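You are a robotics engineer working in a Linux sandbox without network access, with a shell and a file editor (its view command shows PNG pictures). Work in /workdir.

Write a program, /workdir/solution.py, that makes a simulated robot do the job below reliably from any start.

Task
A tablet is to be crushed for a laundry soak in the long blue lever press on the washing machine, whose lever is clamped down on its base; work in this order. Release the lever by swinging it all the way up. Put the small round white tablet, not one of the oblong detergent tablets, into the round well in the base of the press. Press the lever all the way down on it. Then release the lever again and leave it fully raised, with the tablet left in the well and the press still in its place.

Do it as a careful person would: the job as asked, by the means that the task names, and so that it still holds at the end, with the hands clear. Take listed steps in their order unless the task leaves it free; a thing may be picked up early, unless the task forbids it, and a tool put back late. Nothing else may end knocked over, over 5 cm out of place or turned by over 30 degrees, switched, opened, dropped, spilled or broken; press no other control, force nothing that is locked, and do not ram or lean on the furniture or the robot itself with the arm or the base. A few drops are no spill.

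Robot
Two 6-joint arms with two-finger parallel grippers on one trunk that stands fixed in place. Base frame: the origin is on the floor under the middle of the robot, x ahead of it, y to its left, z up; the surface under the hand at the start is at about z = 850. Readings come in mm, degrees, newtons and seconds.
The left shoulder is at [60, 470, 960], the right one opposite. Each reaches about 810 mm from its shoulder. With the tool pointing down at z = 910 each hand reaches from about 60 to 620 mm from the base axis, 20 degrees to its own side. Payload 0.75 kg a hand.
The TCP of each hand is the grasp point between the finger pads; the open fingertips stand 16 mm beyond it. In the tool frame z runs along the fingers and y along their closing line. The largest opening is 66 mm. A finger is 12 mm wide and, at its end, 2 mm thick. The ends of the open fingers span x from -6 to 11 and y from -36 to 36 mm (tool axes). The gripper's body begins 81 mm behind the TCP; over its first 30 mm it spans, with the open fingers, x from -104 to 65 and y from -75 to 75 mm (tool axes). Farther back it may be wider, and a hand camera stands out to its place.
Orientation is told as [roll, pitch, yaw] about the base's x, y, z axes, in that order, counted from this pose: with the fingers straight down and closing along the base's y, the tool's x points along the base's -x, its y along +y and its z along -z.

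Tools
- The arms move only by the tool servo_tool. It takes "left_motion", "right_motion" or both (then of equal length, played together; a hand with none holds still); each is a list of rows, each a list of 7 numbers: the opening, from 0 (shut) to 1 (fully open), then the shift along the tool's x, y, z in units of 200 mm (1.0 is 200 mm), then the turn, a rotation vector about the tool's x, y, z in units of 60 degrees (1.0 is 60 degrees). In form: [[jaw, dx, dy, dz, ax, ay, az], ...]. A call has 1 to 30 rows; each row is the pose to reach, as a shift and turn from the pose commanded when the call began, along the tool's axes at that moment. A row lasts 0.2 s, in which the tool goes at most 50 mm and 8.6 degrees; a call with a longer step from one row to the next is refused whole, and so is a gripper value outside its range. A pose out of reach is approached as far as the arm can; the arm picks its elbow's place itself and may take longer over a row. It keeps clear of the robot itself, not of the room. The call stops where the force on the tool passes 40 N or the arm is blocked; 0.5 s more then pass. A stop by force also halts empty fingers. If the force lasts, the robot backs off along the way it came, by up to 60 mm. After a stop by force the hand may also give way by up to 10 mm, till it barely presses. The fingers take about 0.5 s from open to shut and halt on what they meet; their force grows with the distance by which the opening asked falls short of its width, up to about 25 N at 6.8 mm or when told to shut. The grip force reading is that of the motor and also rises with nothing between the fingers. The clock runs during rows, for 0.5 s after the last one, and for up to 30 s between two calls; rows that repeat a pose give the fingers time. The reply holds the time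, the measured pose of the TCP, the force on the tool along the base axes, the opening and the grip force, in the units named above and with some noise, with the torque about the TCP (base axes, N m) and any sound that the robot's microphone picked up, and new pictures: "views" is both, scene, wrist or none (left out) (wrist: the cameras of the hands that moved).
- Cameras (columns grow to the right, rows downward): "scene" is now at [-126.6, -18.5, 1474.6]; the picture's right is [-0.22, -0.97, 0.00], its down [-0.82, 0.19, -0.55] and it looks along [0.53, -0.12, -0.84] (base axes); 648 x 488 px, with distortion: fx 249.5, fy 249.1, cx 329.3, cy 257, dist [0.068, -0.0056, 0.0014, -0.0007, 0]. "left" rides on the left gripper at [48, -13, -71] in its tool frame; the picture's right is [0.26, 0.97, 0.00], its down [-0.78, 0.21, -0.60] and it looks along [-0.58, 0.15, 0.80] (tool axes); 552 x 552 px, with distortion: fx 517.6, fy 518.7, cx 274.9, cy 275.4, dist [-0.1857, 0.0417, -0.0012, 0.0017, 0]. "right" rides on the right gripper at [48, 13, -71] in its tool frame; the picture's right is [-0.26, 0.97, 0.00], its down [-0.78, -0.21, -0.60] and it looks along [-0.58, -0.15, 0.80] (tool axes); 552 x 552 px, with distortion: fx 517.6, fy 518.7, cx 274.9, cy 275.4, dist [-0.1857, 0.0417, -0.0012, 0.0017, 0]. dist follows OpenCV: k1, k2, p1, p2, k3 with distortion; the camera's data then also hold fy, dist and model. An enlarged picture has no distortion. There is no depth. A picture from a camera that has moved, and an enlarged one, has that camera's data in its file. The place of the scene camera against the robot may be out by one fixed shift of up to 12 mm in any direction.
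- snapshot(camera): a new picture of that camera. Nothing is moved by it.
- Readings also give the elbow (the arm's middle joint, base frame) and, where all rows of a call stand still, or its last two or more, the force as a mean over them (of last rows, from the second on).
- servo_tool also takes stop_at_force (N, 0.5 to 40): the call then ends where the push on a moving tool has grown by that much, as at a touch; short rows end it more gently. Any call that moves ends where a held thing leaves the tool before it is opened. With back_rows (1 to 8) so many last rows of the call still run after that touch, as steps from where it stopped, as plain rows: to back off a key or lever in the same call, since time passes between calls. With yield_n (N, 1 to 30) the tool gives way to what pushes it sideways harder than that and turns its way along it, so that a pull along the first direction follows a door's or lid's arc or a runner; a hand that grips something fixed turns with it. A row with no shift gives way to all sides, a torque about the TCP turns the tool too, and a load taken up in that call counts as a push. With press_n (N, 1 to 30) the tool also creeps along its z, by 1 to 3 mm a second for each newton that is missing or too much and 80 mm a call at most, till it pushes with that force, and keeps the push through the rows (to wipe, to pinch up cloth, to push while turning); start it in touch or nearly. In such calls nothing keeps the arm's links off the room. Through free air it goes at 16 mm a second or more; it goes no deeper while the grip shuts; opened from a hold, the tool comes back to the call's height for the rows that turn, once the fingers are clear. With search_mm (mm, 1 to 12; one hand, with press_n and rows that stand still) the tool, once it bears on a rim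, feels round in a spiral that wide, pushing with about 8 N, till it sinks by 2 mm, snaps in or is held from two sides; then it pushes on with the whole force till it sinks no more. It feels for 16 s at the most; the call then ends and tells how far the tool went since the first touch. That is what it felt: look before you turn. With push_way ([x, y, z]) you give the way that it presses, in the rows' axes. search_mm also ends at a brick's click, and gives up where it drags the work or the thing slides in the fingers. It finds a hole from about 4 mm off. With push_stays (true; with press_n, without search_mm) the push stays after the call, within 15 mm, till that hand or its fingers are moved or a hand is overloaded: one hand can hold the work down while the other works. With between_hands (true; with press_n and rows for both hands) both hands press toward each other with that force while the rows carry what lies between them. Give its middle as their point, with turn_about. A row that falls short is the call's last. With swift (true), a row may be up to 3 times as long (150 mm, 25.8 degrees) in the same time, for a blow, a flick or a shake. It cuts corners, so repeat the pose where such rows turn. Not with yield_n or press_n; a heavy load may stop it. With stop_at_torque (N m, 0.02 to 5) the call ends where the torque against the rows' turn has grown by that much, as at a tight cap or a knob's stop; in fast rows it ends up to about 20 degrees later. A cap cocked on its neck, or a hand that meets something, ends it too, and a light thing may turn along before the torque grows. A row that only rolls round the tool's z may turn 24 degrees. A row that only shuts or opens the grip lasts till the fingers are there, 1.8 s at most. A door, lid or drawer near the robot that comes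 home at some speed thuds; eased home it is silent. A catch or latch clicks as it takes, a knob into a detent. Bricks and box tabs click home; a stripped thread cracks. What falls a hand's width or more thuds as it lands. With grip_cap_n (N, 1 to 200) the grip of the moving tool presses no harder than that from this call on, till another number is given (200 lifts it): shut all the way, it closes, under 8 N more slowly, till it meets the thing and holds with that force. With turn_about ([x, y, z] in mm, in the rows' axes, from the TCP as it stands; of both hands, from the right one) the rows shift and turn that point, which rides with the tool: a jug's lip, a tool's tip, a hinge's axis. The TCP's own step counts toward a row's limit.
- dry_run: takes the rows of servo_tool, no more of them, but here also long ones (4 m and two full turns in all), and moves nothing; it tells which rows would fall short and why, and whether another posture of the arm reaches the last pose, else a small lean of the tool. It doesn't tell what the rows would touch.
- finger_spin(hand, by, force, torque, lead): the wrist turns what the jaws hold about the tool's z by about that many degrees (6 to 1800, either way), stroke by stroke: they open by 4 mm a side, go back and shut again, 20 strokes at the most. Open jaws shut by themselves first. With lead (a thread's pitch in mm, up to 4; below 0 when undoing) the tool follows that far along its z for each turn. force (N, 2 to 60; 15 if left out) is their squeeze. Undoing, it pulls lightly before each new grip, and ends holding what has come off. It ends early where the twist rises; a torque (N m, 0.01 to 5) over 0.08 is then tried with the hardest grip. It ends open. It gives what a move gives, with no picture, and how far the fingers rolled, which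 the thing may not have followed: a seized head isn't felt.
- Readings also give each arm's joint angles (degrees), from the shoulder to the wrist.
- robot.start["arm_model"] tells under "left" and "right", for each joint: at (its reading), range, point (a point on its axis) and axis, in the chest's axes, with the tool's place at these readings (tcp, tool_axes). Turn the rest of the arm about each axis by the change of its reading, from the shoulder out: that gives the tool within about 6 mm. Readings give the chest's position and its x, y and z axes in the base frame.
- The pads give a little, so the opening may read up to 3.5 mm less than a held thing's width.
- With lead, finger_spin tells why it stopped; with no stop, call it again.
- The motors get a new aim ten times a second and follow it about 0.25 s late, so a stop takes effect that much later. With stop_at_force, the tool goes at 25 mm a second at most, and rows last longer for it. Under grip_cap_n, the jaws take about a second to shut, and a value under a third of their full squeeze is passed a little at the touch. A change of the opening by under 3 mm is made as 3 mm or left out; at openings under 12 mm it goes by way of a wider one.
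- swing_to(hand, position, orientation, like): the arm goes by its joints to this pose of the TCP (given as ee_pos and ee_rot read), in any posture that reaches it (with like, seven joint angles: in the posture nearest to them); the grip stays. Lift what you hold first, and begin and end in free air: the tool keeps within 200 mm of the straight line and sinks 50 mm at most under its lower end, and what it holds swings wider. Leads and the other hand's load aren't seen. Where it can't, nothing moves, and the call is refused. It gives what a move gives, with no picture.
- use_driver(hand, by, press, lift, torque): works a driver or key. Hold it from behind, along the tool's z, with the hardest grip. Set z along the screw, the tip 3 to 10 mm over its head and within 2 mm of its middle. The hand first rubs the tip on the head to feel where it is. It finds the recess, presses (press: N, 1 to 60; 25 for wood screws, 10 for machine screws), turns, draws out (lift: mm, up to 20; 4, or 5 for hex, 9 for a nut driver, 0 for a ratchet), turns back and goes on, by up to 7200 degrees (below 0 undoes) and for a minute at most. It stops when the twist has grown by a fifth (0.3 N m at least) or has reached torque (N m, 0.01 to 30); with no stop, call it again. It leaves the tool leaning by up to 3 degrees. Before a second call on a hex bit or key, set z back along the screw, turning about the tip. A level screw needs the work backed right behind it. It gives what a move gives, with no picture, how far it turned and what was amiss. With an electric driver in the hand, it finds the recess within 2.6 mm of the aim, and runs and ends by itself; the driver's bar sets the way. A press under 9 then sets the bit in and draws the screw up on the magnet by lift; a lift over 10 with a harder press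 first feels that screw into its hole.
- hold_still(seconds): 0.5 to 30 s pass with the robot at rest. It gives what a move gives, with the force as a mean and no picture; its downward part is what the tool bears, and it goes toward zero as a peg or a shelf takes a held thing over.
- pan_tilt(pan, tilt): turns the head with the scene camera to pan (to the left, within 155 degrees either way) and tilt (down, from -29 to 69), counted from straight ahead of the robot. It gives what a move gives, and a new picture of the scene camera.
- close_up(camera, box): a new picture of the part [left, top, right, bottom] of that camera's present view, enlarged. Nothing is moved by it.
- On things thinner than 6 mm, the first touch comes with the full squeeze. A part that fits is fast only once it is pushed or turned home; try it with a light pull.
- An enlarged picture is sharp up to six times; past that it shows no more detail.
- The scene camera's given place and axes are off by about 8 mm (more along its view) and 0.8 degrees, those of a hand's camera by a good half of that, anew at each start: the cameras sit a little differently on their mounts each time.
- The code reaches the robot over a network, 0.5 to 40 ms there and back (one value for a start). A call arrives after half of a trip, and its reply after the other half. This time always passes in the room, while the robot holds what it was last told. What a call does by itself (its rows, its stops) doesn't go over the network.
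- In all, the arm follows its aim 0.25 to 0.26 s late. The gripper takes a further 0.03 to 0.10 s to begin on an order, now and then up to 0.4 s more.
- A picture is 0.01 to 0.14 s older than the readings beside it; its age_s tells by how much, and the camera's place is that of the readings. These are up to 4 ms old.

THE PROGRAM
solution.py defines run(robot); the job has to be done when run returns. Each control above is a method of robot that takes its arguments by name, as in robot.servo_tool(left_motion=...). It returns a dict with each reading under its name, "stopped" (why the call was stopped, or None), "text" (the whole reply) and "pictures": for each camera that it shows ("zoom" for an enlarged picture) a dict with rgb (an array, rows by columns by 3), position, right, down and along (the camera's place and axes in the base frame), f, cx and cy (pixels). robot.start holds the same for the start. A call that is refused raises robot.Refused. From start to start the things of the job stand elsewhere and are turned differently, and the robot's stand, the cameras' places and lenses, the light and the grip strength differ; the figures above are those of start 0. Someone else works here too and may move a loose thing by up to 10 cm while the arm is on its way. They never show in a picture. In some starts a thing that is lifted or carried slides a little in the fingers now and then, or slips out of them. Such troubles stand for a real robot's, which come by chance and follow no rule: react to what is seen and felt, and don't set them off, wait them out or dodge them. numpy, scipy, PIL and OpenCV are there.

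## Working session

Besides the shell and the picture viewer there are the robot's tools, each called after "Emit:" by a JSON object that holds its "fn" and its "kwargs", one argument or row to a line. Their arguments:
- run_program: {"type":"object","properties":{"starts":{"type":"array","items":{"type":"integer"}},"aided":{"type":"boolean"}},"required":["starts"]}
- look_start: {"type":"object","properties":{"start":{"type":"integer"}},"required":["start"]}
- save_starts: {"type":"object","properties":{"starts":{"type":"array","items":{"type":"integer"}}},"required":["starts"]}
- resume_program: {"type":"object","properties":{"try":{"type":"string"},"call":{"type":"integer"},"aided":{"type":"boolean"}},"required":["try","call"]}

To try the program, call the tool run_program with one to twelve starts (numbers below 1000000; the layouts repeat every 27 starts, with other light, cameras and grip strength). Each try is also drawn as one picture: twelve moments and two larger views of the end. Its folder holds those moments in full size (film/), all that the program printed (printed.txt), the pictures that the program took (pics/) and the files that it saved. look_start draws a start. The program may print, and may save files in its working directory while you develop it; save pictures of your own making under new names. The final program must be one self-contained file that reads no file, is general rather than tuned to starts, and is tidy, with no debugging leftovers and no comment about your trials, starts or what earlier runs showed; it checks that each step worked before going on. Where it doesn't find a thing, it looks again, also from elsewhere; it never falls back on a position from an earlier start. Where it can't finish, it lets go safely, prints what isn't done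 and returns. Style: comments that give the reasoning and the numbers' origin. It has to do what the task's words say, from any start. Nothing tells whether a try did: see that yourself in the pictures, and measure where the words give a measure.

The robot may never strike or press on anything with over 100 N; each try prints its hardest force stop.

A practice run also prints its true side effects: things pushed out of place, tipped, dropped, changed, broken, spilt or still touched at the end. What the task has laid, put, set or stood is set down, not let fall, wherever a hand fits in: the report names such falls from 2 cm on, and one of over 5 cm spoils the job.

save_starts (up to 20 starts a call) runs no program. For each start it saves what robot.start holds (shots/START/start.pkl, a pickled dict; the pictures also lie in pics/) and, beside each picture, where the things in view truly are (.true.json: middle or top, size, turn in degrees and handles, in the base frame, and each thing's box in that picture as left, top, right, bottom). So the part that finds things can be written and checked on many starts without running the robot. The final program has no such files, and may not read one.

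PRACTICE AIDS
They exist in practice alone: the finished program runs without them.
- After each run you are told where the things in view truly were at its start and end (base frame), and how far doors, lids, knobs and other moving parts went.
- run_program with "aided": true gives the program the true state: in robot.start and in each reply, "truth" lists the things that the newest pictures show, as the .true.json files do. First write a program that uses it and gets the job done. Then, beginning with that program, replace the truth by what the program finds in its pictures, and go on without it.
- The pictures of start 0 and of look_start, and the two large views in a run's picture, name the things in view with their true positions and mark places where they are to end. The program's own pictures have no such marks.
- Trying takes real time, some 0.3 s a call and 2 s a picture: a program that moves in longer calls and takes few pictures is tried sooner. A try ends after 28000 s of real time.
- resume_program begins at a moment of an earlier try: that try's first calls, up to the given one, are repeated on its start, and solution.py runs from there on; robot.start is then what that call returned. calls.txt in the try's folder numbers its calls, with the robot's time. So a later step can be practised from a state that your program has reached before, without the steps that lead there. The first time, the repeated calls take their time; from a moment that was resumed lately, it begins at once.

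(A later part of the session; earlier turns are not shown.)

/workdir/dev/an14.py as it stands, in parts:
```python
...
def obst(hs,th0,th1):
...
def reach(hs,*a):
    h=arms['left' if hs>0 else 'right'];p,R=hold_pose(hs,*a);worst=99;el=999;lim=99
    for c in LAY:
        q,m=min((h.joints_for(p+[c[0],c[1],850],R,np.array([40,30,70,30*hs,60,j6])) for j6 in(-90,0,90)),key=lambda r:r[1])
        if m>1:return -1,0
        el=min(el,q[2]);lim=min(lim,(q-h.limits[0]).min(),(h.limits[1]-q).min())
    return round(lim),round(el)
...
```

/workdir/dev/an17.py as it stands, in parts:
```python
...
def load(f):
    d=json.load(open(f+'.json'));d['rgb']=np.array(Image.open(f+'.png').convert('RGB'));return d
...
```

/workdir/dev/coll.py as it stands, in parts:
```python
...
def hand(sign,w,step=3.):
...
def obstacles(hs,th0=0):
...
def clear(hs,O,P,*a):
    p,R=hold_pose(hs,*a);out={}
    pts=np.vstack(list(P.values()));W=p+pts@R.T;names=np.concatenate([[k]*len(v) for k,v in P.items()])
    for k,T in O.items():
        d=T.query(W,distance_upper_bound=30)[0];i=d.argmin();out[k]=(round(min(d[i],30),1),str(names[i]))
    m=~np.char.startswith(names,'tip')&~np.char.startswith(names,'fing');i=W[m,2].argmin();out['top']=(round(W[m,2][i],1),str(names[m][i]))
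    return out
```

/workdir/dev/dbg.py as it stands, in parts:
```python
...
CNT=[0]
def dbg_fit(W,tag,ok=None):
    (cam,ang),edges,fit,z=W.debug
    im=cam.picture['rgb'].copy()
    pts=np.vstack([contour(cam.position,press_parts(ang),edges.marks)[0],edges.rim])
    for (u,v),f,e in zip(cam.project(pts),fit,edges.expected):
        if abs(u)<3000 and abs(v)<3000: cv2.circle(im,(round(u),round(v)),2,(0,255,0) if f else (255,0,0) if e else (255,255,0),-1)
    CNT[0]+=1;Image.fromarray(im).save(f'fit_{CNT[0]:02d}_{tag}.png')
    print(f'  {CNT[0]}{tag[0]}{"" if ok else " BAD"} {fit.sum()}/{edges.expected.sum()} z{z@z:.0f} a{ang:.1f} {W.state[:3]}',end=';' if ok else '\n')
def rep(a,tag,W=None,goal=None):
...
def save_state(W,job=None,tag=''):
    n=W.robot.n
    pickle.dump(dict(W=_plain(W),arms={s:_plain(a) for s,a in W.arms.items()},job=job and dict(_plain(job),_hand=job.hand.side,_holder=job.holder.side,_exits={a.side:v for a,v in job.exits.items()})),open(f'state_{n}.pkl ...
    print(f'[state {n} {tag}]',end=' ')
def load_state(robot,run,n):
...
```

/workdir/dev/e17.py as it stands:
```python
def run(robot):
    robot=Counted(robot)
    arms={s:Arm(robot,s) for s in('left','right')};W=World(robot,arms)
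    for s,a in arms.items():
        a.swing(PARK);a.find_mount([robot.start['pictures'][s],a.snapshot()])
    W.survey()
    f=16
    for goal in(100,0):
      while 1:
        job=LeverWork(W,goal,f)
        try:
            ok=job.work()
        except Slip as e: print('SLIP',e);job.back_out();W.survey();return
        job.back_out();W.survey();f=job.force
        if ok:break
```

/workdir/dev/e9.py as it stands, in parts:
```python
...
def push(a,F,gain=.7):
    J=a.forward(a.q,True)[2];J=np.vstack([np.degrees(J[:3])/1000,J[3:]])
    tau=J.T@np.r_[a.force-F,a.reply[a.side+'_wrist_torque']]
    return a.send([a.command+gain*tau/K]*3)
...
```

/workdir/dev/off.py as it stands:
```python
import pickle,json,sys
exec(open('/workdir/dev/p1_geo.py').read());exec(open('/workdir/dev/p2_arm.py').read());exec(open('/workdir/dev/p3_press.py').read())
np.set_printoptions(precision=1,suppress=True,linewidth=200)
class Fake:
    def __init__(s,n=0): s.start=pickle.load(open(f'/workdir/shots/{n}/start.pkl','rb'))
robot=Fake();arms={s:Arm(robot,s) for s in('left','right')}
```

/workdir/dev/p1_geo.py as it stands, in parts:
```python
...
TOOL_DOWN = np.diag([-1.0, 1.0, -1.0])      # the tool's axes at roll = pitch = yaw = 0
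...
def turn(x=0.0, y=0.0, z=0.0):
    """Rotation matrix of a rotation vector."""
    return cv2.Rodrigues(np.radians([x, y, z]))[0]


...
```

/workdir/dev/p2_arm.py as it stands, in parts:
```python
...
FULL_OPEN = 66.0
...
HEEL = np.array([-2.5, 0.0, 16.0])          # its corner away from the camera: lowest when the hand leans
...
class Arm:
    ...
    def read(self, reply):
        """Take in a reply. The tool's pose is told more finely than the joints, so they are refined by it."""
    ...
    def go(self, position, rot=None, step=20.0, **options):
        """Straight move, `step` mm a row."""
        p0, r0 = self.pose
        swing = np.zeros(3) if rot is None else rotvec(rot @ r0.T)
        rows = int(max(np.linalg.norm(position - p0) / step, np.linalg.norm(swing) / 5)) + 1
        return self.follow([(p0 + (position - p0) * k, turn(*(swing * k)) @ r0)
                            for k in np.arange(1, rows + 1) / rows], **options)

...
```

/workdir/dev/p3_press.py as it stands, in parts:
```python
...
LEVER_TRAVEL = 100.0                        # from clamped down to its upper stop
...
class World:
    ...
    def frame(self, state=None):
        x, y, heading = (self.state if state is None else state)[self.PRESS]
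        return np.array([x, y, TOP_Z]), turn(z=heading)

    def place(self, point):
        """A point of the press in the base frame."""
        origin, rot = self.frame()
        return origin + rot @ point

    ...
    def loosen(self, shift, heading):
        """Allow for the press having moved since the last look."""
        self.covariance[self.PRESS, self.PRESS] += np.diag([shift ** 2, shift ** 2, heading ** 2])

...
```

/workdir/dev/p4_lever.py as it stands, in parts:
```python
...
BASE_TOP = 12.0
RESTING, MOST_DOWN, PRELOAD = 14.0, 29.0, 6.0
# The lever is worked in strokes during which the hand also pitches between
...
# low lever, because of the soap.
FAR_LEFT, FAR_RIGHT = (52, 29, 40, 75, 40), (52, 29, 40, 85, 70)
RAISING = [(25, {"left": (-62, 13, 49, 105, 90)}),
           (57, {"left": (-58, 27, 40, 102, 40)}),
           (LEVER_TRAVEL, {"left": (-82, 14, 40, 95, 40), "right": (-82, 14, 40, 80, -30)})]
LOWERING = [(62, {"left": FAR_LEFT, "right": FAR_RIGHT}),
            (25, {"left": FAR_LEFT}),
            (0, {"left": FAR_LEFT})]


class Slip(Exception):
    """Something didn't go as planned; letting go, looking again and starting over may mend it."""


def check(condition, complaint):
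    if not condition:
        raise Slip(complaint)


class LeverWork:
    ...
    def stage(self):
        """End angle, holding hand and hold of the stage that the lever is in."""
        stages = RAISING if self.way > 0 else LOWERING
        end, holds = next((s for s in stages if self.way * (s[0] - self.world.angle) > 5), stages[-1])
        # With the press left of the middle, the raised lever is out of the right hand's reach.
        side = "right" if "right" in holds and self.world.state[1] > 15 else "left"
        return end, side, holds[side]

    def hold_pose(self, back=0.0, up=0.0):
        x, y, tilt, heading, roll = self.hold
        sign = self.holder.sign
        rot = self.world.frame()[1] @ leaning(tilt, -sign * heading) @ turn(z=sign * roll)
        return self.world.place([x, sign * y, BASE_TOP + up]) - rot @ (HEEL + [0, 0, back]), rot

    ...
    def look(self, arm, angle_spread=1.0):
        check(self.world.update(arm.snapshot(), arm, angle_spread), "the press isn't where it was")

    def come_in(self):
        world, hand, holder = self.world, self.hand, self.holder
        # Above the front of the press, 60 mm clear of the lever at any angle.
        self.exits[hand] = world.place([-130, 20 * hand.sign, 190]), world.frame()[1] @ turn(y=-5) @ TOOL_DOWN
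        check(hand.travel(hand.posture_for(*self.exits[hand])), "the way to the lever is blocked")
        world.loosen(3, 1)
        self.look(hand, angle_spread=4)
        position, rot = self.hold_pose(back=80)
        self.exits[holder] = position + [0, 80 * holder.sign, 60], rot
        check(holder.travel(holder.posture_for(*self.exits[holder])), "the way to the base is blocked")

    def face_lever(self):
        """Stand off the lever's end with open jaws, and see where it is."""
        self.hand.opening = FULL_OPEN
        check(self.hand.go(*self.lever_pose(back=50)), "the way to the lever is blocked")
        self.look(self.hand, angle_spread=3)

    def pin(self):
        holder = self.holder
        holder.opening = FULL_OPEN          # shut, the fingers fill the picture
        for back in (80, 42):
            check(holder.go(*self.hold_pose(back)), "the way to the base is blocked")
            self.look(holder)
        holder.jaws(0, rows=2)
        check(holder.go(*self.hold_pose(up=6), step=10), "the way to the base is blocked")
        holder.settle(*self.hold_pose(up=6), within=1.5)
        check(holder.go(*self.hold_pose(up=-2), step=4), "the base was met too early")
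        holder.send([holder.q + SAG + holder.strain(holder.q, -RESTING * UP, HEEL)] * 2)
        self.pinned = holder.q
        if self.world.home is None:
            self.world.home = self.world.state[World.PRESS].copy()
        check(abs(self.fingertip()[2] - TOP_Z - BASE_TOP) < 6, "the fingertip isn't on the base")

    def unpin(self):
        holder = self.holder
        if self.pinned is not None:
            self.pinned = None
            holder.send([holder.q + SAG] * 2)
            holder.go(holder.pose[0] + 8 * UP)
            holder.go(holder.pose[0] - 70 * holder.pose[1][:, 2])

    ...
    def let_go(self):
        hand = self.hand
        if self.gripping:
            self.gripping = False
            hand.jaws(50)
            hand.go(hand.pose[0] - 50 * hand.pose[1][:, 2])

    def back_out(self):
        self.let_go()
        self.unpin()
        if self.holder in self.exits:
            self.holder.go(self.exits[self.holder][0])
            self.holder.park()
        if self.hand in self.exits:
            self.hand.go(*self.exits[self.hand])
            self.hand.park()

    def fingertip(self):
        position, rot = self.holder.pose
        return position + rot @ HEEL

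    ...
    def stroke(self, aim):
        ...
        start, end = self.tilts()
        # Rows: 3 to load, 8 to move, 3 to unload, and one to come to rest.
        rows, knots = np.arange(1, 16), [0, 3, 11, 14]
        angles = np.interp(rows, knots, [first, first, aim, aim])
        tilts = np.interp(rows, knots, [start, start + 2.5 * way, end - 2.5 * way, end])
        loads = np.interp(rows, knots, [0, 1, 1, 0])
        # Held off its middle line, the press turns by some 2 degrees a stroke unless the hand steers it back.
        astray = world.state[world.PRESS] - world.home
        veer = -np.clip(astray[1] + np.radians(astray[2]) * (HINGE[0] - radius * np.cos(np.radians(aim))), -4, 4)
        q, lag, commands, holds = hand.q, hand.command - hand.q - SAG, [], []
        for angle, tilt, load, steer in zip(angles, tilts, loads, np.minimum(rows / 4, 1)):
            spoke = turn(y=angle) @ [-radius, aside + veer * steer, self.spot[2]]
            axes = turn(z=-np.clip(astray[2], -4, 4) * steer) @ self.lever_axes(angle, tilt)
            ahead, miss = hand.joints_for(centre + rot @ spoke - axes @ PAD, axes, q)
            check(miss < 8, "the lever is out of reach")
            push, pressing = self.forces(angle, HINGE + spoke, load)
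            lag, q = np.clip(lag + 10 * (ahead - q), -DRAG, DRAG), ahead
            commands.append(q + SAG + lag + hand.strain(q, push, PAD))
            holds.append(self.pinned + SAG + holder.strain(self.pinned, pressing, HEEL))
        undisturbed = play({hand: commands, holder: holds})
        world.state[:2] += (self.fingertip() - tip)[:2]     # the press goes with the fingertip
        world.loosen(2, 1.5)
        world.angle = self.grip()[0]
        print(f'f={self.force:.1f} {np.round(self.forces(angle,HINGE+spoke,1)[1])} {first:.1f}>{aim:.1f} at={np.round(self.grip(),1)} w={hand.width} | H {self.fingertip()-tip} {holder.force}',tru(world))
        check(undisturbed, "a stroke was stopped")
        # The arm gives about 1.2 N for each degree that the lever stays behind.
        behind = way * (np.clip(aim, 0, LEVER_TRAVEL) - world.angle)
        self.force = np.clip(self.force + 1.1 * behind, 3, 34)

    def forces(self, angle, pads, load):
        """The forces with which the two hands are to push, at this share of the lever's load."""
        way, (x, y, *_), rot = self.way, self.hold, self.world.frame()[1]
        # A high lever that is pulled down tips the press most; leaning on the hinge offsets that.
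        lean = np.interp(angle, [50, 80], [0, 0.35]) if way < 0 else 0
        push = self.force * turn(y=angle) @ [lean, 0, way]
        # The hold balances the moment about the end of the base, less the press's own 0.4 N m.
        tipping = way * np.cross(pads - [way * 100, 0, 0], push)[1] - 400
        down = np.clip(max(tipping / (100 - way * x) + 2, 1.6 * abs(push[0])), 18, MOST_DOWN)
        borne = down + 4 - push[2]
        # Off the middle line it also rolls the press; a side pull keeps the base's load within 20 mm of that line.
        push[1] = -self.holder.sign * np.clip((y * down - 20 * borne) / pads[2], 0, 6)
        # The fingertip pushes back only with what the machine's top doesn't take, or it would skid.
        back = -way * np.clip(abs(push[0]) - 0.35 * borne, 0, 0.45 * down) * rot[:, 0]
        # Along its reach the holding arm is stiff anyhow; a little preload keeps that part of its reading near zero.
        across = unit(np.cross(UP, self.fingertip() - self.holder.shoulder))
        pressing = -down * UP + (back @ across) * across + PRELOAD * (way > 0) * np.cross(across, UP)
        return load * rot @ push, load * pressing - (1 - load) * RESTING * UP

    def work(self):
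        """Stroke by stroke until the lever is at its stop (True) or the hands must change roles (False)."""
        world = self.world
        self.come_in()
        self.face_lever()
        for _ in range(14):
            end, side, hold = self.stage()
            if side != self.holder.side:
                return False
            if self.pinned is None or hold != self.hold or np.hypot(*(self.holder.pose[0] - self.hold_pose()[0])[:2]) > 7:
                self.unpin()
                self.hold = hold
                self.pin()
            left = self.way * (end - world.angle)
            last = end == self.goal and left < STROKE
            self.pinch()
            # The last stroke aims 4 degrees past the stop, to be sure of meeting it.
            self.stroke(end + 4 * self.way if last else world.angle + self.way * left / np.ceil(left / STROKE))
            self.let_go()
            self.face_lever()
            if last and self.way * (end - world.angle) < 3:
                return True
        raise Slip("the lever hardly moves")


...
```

View /tmp/m.png

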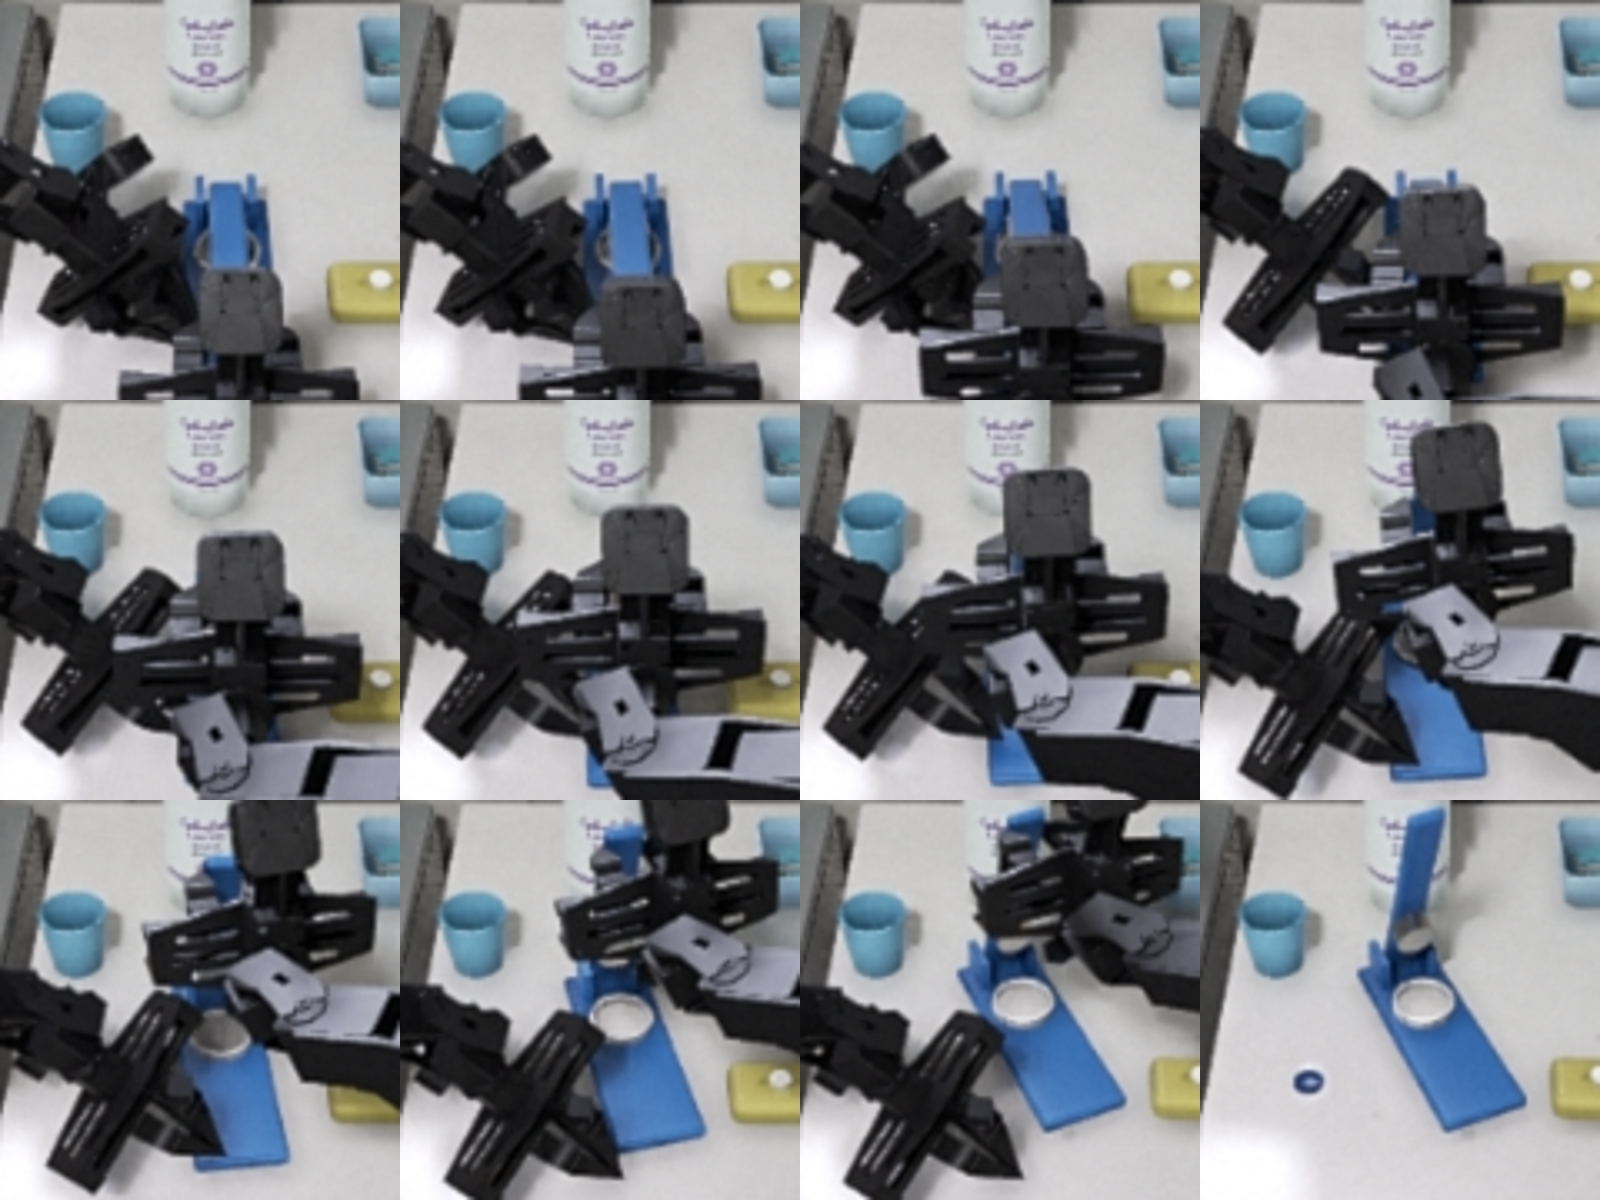

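```bash
cd /workdir/dev; cat an14.py | head -50; cat > an20.py <<'E'
exec(open('/workdir/dev/coll.py').read())
TIP=HEEL+[0,0,-1]
for hs,side in((1,'left'),(-1,'right')):
    O=obstacles(hs,54);P=hand(hs,0,4)
    print(side)
    for X in(-52,):
      for y in(4,14,24):
        for t in(34,40):
          for hd,roll in(((95,40),(95,15),(80,20),(80,0),(110,30)) if hs>0 else ((80,-30),(95,-30),(95,30),(95,45),(80,-45),(65,-20))):
            c=clear(hs,O,P,X,y,t,hd,roll)
            m=min(v[0] for v in c.values())
            if m>7:print(X,y,t,hd,roll,{k:v for k,v in c.items() if v[0]<30})
E
python3 an20.py
```

```text
exec(open('/workdir/dev/coll.py').read())
from multiprocessing import Pool
def obst(hs,th0,th1):
    O=obstacles(hs,96);
    L=surf(box((-190,10),(-15,15),(-4,6)))
    O['lever']=cKDTree(dedupe(np.vstack([HINGE+L@turn(y=th).T for th in np.arange(th0,th1+1,2)])))
    H=np.vstack(list(hand(-hs,30,4).values()));S=[]
    for th in np.linspace(th0,th1,int((th1-th0)/4)+2):
        for t in(58,70,82):
            p,R=lever_pose(th,t,-hs);S.append(p+H@R.T)
    S=np.vstack(S);O['lhand']=cKDTree(dedupe(S[S[:,1]*hs>-20]))
    return O
LAY=[(383,0),(400,-50),(490,-50),(490,3),(401,50),(490,56)]
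def reach(hs,*a):
    h=arms['left' if hs>0 else 'right'];p,R=hold_pose(hs,*a);worst=99;el=999;lim=99
    for c in LAY:
        q,m=min((h.joints_for(p+[c[0],c[1],850],R,np.array([40,30,70,30*hs,60,j6])) for j6 in(-90,0,90)),key=lambda r:r[1])
        if m>1:return -1,0
        el=min(el,q[2]);lim=min(lim,(q-h.limits[0]).min(),(h.limits[1]-q).min())
    return round(lim),round(el)
def job(args):
    name,hs,rng,Xs,ys,hds,rolls=args
    P=hand(hs,0,5);O=obst(hs,*rng);res=[]
    for X in Xs:
      for y in ys:
        for t in(36,40):
          for hd in hds:
            for roll in rolls:
                c=clear(hs,O,P,X,y,t,hd,roll);c['cheek']=(c['cheek'][0]+(10 if c['cheek'][1][:3] in('tip','fin') else 0),c['cheek'][1])
                res.append((min(v[0] for v in c.values()),X,y,t,hd,roll,c))
    res.sort(key=lambda r:-r[0]);out=f'{name} {hs} {rng}\n'
    for X in Xs:
      for y in ys:
        k=0
        for r in [r for r in res if r[1]==X and r[2]==y][:8]:
            rr=reach(hs,*r[1:6])
            if rr[0]>3:
                out+=f'   {r[1:6]} {rr} '+' '.join(f'{k}:{v[0]}/{v[1]}' for k,v in r[6].items() if v[0]<22)+'\n';k+=1
            if k==2:break
    return out
J=[('A',1,(0,24),(-72,-65),(20,),(95,100,105,110,115),(50,60,70,80,90)),
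('B',1,(20,64),(-65,-58),(27,),(90,95,100,105,110),(30,40,50,60)),
('C',1,(60,100),(-88,),(14,20),(80,90,100,110),(20,30,40,50,70)),
('C',-1,(60,100),(-88,-80),(14,20),(60,70,80,90,100,110),(0,30,50,70,90,-30,-50,-70)),
('far',1,(0,100),(52,85),(31,),(60,75,90,105,120),(-90,-70,-50,-30,30,50,70,90)),
('far',-1,(0,100),(52,85),(31,),(60,75,90,105,120),(-90,-70,-50,-30,30,50,70,90))]
for o in Pool(6).map(job,J):print(o)
left
-52 4 40 95 40 {'lever': (np.float64(9.1), 'rail'), 'lhand': (np.float64(8.1), 'cam'), 'top': (np.float64(28.3), 'brk')}
-52 4 40 80 0 {'lever': (np.float64(28.6), 'cam'), 'lhand': (np.float64(14.9), 'wrist'), 'top': (np.float64(20.1), 'brk')}
-52 14 34 80 0 {'lever': (np.float64(25.2), 'cam'), 'lhand': (np.float64(9.2), 'wrist')}
-52 14 40 95 40 {'lever': (np.float64(14.6), 'rail'), 'lhand': (np.float64(14.2), 'rail'), 'top': (np.float64(28.3), 'brk')}
-52 14 40 95 15 {'lever': (np.float64(14.1), 'rail'), 'lhand': (np.float64(19.7), 'cam'), 'top': (np.float64(19.0), 'brk')}
-52 14 40 80 20 {'lever': (np.float64(26.8), 'rail'), 'lhand': (np.float64(13.9), 'cam'), 'top': (np.float64(19.7), 'brk')}
-52 14 40 80 0 {'lhand': (np.float64(20.8), 'cam'), 'top': (np.float64(20.1), 'brk')}
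-52 24 34 95 40 {'lever': (np.float64(13.1), 'rail'), 'lhand': (np.float64(9.8), 'rail')}
-52 24 34 95 15 {'lever': (np.float64(12.9), 'rail'), 'lhand': (np.float64(17.4), 'cam')}
-52 24 34 80 20 {'lever': (np.float64(24.8), 'rail'), 'lhand': (np.float64(11.9), 'cam')}
-52 24 34 80 0 {'lever': (np.float64(29.4), 'cam'), 'lhand': (np.float64(17.0), 'wrist')}
-52 24 40 95 40 {'lever': (np.float64(20.4), 'rail'), 'lhand': (np.float64(19.4), 'cam'), 'top': (np.float64(28.3), 'brk')}
-52 24 40 95 15 {'lever': (np.float64(24.1), 'rail'), 'lhand': (np.float64(23.0), 'cam'), 'top': (np.float64(19.0), 'brk')}
-52 24 40 80 20 {'lhand': (np.float64(18.8), 'cam'), 'top': (np.float64(19.7), 'brk')}
-52 24 40 80 0 {'lhand': (np.float64(23.9), 'cam'), 'top': (np.float64(20.1), 'brk')}
-52 24 40 110 30 {'lever': (np.float64(8.5), 'rail'), 'lhand': (np.float64(22.7), 'cam'), 'top': (np.float64(22.9), 'brk')}
right
-52 4 40 95 45 {'lever': (np.float64(10.9), 'rail'), 'lhand': (np.float64(7.9), 'cam'), 'soap': (np.float64(9.5), 'brk')}
-52 14 40 95 45 {'lever': (np.float64(17.1), 'rail'), 'lhand': (np.float64(12.5), 'rail'), 'soap': (np.float64(9.5), 'brk')}
-52 24 34 95 30 {'lever': (np.float64(9.6), 'rail'), 'lhand': (np.float64(14.2), 'cam'), 'soap': (np.float64(16.7), 'brk')}
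-52 24 34 95 45 {'lever': (np.float64(14.4), 'rail'), 'lhand': (np.float64(9.6), 'rail'), 'soap': (np.float64(16.9), 'fing-1')}
-52 24 40 95 -30 {'lever': (np.float64(28.2), 'cam'), 'lhand': (np.float64(14.3), 'rail'), 'soap': (np.float64(8.0), 'fing1'), 'top': (np.float64(22.9), 'brk')}
-52 24 40 95 45 {'lever': (np.float64(23.1), 'rail'), 'lhand': (np.float64(18.9), 'cam'), 'soap': (np.float64(9.6), 'brk')}
```

```bash
cd /workdir/dev; cat > an21.py <<'E'
src=open('/workdir/dev/an14.py').read()
exec(src[:src.index('def job')])
TIP=HEEL+[0,0,-1]
def show(hs,rng,*L):
    P=hand(hs,0,4);O=obst(hs,*rng)
    for a in L:
        c=clear(hs,O,P,*a);print(hs,rng,a,reach(hs,*a),' '.join(f'{k}:{v[0]}/{v[1]}' for k,v in c.items() if v[0]<24))
show(1,(54,100),(-52,12,38,80,0),(-52,12,39,85,10))
show(-1,(54,100),(-55,18,38,95,42),(-55,18,37,95,35),(-58,18,38,90,40),(-60,16,38,85,45),(-60,16,38,75,45))
show(1,(0,100),(52,29,40,75,40),(52,25,40,75,40),(52,25,40,65,40),(52,25,40,65,60),(52,25,40,75,70),(52,25,38,60,20))
show(-1,(55,100),(52,29,40,85,70),(52,25,40,85,70),(52,25,38,75,60),(52,25,38,90,50),(52,25,38,100,50))
E
python3 an21.py
```

```text
1 (54, 100) (-52, 12, 38, 80, 0) (25, 71) lhand:16.2/wrist
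1 (54, 100) (-52, 12, 39, 85, 10) (24, 70) lhand:16.1/cam top:21.6/brk
-1 (54, 100) (-55, 18, 38, 95, 42) (21, 64) lever:17.6/rail lhand:11.5/cam soap:8.9/brk
-1 (54, 100) (-55, 18, 37, 95, 35) (20, 63) lever:12.5/rail lhand:11.2/cam soap:8.2/brk
-1 (54, 100) (-58, 18, 38, 90, 40) (23, 68) lever:21.0/rail lhand:8.6/cam soap:8.9/brk
-1 (54, 100) (-60, 16, 38, 85, 45) (24, 71) lhand:4.0/cam soap:11.9/brk
-1 (54, 100) (-60, 16, 38, 75, 45) (27, 75) lhand:0.8/cam soap:14.9/brk
1 (0, 100) (52, 29, 40, 75, 40) (12, 47) lever:7.7/cam cheek:0.4/tip1
1 (0, 100) (52, 25, 40, 75, 40) (11, 46) lever:3.8/cam cheek:0.2/tip1
1 (0, 100) (52, 25, 40, 65, 40) (14, 52) lever:1.2/cam cheek:0.2/tip1
1 (0, 100) (52, 25, 40, 65, 60) (15, 53) lever:1.3/cam cheek:0.2/tip1
1 (0, 100) (52, 25, 40, 75, 70) (11, 46) lever:6.5/rail cup:7.4/brk cheek:0.3/tip1
1 (0, 100) (52, 25, 38, 60, 20) (14, 51) lever:0.5/cam cheek:0.3/tip1
-1 (55, 100) (52, 29, 40, 85, 70) (5, 34) lever:11.8/rail soap:12.7/rail cheek:0.5/tip1
-1 (55, 100) (52, 25, 40, 85, 70) (4, 31) lever:7.8/rail soap:11.6/rail cheek:0.2/tip-1
-1 (55, 100) (52, 25, 38, 75, 60) (8, 40) lever:6.2/rail soap:9.2/rail cheek:0.3/tip-1
-1 (55, 100) (52, 25, 38, 90, 50) (-1, 0) lever:5.9/rail soap:16.4/rail cheek:0.2/tip-1
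-1 (55, 100) (52, 25, 38, 100, 50) (-1, 0) lever:2.4/rail cheek:0.3/tip-1
```

```bash
cd /workdir/dev; cat > an21.py <<'E'
src=open('/workdir/dev/an14.py').read()
exec(src[:src.index('def job')])
TIP=HEEL+[0,0,-1]
def srch(a):
    hs,rng,X,y=a
    P=hand(hs,0,5);O=obst(hs,*rng);res=[]
    for t in(32,36,40):
      for hd in(60,75,90,105):
        for roll in(-40,-20,0,20,40,60,80):
            c=clear(hs,O,P,X,y,t,hd,roll);ch=c.pop('cheek');res.append((min(min(v[0] for v in c.values()),ch[0]+12),t,hd,roll,c,ch))
    res.sort(key=lambda r:-r[0]);o=''
    for r in res[:4]:
        o+=f'{hs} {rng} {(X,y)+r[1:4]} {reach(hs,X,y,*r[1:4])} '+' '.join(f'{k}:{v[0]}/{v[1]}' for k,v in r[4].items() if v[0]<24)+f' ring {r[5][0]}\n'
    return o
for o in Pool(2).map(srch,[(1,(0,100),5,28),(1,(50,100),-3,20),(-1,(55,100),5,28),(-1,(55,100),-3,20),(1,(0,60),-20,28)]):print(o)
E
python3 an21.py
```

```text
1 (0, 100) (5, 28, 40, 90, 80) (15, 55) lever:13.5/rail cup:18.7/brk ring 8.5
1 (0, 100) (5, 28, 40, 90, 40) (15, 54) lever:11.7/tip-1 ring 8.1
1 (0, 100) (5, 28, 40, 90, 60) (15, 54) lever:11.5/rail cup:19.2/brk ring 8.2
1 (0, 100) (5, 28, 40, 90, -40) (14, 53) lever:11.2/tip1 lhand:21.5/rail ring 0.9

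1 (50, 100) (-3, 20, 40, 60, 40) (24, 70) lever:19.5/cam lhand:19.7/cam ring 8.2
1 (50, 100) (-3, 20, 40, 75, 40) (21, 65) lever:17.8/rail lhand:23.8/cam ring 9.1
1 (50, 100) (-3, 20, 40, 90, -40) (15, 53) lever:17.5/cam lhand:18.3/rail ring 1.3
1 (50, 100) (-3, 20, 36, 60, 40) (22, 65) lever:13.1/cam lhand:14.6/cam ring 7.8

-1 (55, 100) (5, 28, 32, 60, 40) (19, 57) lever:14.3/cam lhand:21.0/cam soap:16.5/fing-1 ring 4.0
-1 (55, 100) (5, 28, 32, 75, -40) (-1, 0) lever:17.2/rail lhand:12.6/rail soap:12.9/fing1 ring 0.6
-1 (55, 100) (5, 28, 36, 60, 40) (21, 63) lever:20.8/cam soap:12.3/fing-1 ring 4.4
-1 (55, 100) (5, 28, 32, 90, -40) (7, 39) lever:12.2/cam lhand:13.9/rail soap:12.5/fing1 ring 0.4

-1 (55, 100) (-3, 20, 36, 60, 40) (21, 63) lever:18.4/rail lhand:16.9/cam soap:16.1/fing-1 ring 7.8
-1 (55, 100) (-3, 20, 32, 60, 40) (19, 57) lever:11.0/rail lhand:13.9/cam soap:20.6/fing-1 ring 7.6
-1 (55, 100) (-3, 20, 36, 75, -40) (-1, 0) lever:21.8/cam lhand:11.0/rail soap:12.3/fing1 ring 1.5
-1 (55, 100) (-3, 20, 36, 90, -40) (11, 46) lever:10.9/cam lhand:12.8/rail soap:11.9/fing1 ring 1.2

1 (0, 60) (-20, 28, 40, 90, 80) (20, 63) lever:13.6/rail lhand:12.1/rail ring 28.7
1 (0, 60) (-20, 28, 40, 90, 60) (20, 63) lever:11.5/rail lhand:18.6/cam ring 28.2
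1 (0, 60) (-20, 28, 40, 90, -20) (19, 62) lever:11.0/tip1 lhand:17.7/rail top:19.7/brk ring 21.5
1 (0, 60) (-20, 28, 40, 90, 0) (19, 62) lever:11.0/tip-1 top:20.1/brk ring 24.5
```

```bash
cd /workdir; python3 - <<'E'
import json,glob
for n in range(27):
    T={}
    for f in glob.glob(f'shots/{n}/**/*.true.json',recursive=True):
        d=json.load(open(f))
        for t in (d if isinstance(d,list) else d.get('things',d)):
            if 'centre' in t:T[t['name']]=t['centre']
    p=T['pill crusher'];d=T.get('washing machine program dial');dr=T.get('washing machine soap drawer')
    fr=d[0]+10 if d else dr[0]-81
    print(n,p[:2],'front',fr,'edge X',fr-p[0],end=' | ' if n%2==0 else '\n')
E
```

```text
0 [399.0, 0.0] front 309.0 edge X -90.0 | 1 [440.0, -5.0] front 309.0 edge X -131.0
2 [440.0, 25.0] front 309.0 edge X -131.0 | 3 [440.0, 39.0] front 309.0 edge X -131.0
4 [391.0, 0.0] front 309.0 edge X -82.0 | 5 [440.0, 56.0] front 309.0 edge X -131.0
6 [440.0, -8.0] front 309.0 edge X -131.0 | 7 [440.0, 33.0] front 309.0 edge X -131.0
8 [490.0, 3.0] front 359.0 edge X -131.0 | 9 [456.0, 0.0] front 359.0 edge X -97.0
10 [440.0, -26.0] front 309.0 edge X -131.0 | 11 [385.0, 0.0] front 309.0 edge X -76.0
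12 [474.0, 0.0] front 309.0 edge X -165.0 | 13 [451.0, 0.0] front 359.0 edge X -92.0
14 [440.0, -25.0] front 309.0 edge X -131.0 | 15 [440.0, 43.0] front 309.0 edge X -131.0
16 [475.0, -50.0] front 309.0 edge X -166.0 | 17 [400.0, -50.0] front 309.0 edge X -91.0
18 [458.0, 50.0] front 359.0 edge X -99.0 | 19 [454.0, 0.0] front 359.0 edge X -95.0
20 [409.0, 0.0] front 309.0 edge X -100.0 | 21 [401.0, 50.0] front 309.0 edge X -92.0
22 [440.0, -14.0] front 309.0 edge X -131.0 | 23 [462.0, 50.0] front 359.0 edge X -103.0
24 [383.0, 0.0] front 309.0 edge X -74.0 | 25 [440.0, 53.0] front 309.0 edge X -131.0
26 [440.0, 53.0] front 309.0 edge X -131.0 | 
```

View /workdir/runs/031_start4/fit_01_scene.png

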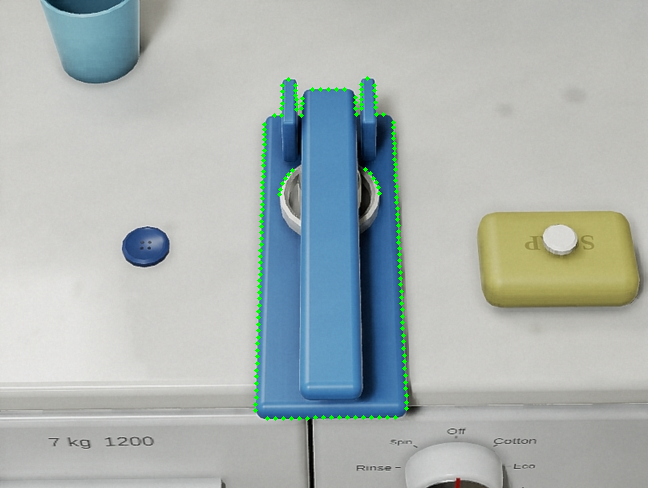

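```bash
cd /workdir/dev; python3 - <<'E'
s=open('p4_lever.py').read()
a=s.index('FAR_LEFT, FAR_RIGHT');b=s.index('class Slip')
s=s[:a]+'''RAISING = [(25, {"left": (-62, 13, 49, 105, 90)}),
           (57, {"left": (-58, 27, 40, 102, 40)}),
           (LEVER_TRAVEL, {"left": (-52, 12, 39, 82, 5), "right": (-55, 18, 38, 95, 42)})]
LOWERING = [(57, {"left": (7, 29, 40, 90, 55), "right": (5, 28, 34, 60, 40)}),
            (0, {"left": (7, 29, 40, 90, 55)})]


'''+s[b:]
s=s.replace("14.0, 29.0, 6.0","14.0, 27.0, 5.0")
s=s.replace('''        self.exits[hand] = world.place([-130, 20 * hand.sign, 190]), world.frame()[1] @ turn(y=-5) @ TOOL_DOWN''','''        self.exits[hand] = world.place([-150, 50 * hand.sign, 150]), world.frame()[1] @ turn(y=-8) @ TOOL_DOWN''')
s=s.replace('''    def pin(self):
        holder = self.holder
        holder.opening = FULL_OPEN          # shut, the fingers fill the picture
        for back in (80, 42):
            check(holder.go(*self.hold_pose(back)), "the way to the base is blocked")
            self.look(holder)
''','''    def face_base(self, back):
        self.holder.opening = FULL_OPEN     # shut, the fingers fill the picture
        check(self.holder.go(*self.hold_pose(back)), "the way to the base is blocked")
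        self.look(self.holder)

    def pin(self):
        holder = self.holder
        self.face_base(42)
''')
s=s.replace("        world.loosen(2, 1.5)\n","        world.loosen(5, 2)\n")
s=s.replace('''        lean = np.interp(angle, [50, 80], [0, 0.35]) if way < 0 else 0''','''        lean = np.interp(angle, [45, 100], [0, 0.7]) if way < 0 else np.interp(angle, [70, 95], [0, 0.3])''')
s=s.replace('''        tipping = way * np.cross(pads - [way * 100, 0, 0], push)[1] - 400
        down = np.clip(max(tipping / (100 - way * x) + 2, 1.6 * abs(push[0])), 18, MOST_DOWN)''','''        edge = 100 if way > 0 else -80
        tipping = way * np.cross(pads - [edge, 0, 0], push)[1] - 4 * abs(edge)
        down = np.clip(max(tipping / abs(edge - x) + 2, 1.4 * abs(push[0])), 16, MOST_DOWN)''')
s=s.replace("np.cos(np.radians(aim))), -4, 4)","np.cos(np.radians(aim))), -2, 2)")
a=s.index('        self.come_in()\n        self.face_lever()');b=s.index('            left = self.way * (end - world.angle)')
s=s[:a]+'''        self.come_in()
        last = False
        for _ in range(14):
            if self.pinned is None:
                self.face_base(80)
            self.face_lever()
            if last and self.way * (self.goal - world.angle) < 3:
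                return True
            end, side, hold = self.stage()
            if side != self.holder.side:
                return False
            if hold != self.hold:
                self.unpin()
                self.hold = hold
                self.face_base(80)
            if self.pinned is None:
                self.pin()
'''+s[b:]
s=s.replace('''            self.let_go()
            self.face_lever()
            if last and self.way * (end - world.angle) < 3:
                return True
''','''            self.let_go()
            # Only the holding hand sees the base of a high lever, and only when it has let go.
            if world.angle > 50:
                self.unpin()
''')
s=s.replace('''        check(undisturbed, "a stroke was stopped")
''','''        check(undisturbed, "a stroke was stopped")
        check(self.fingertip()[2] > tip[2] - 5, "the fingertip slid off the base")
''')
open('p4_lever.py','w').write(s)
s=open('dbg.py').read()
s=s.replace("    print(f'  {CNT[0]}","    if not ok or tag=='scene' or z@z>15:print(f'  {CNT[0]}")
s=s.replace("    print(f'[state {n} {tag}]',end=' ')","    print(f'[{n}]',end=' ')")
open('dbg.py','w').write(s)
E
./mk.sh p1_geo.py p2_arm.py p3_press.py p4_lever.py dbg.py e17.py; python3 -c "import ast;ast.parse(open('../solution.py').read())"
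```

```text
(no output)
```

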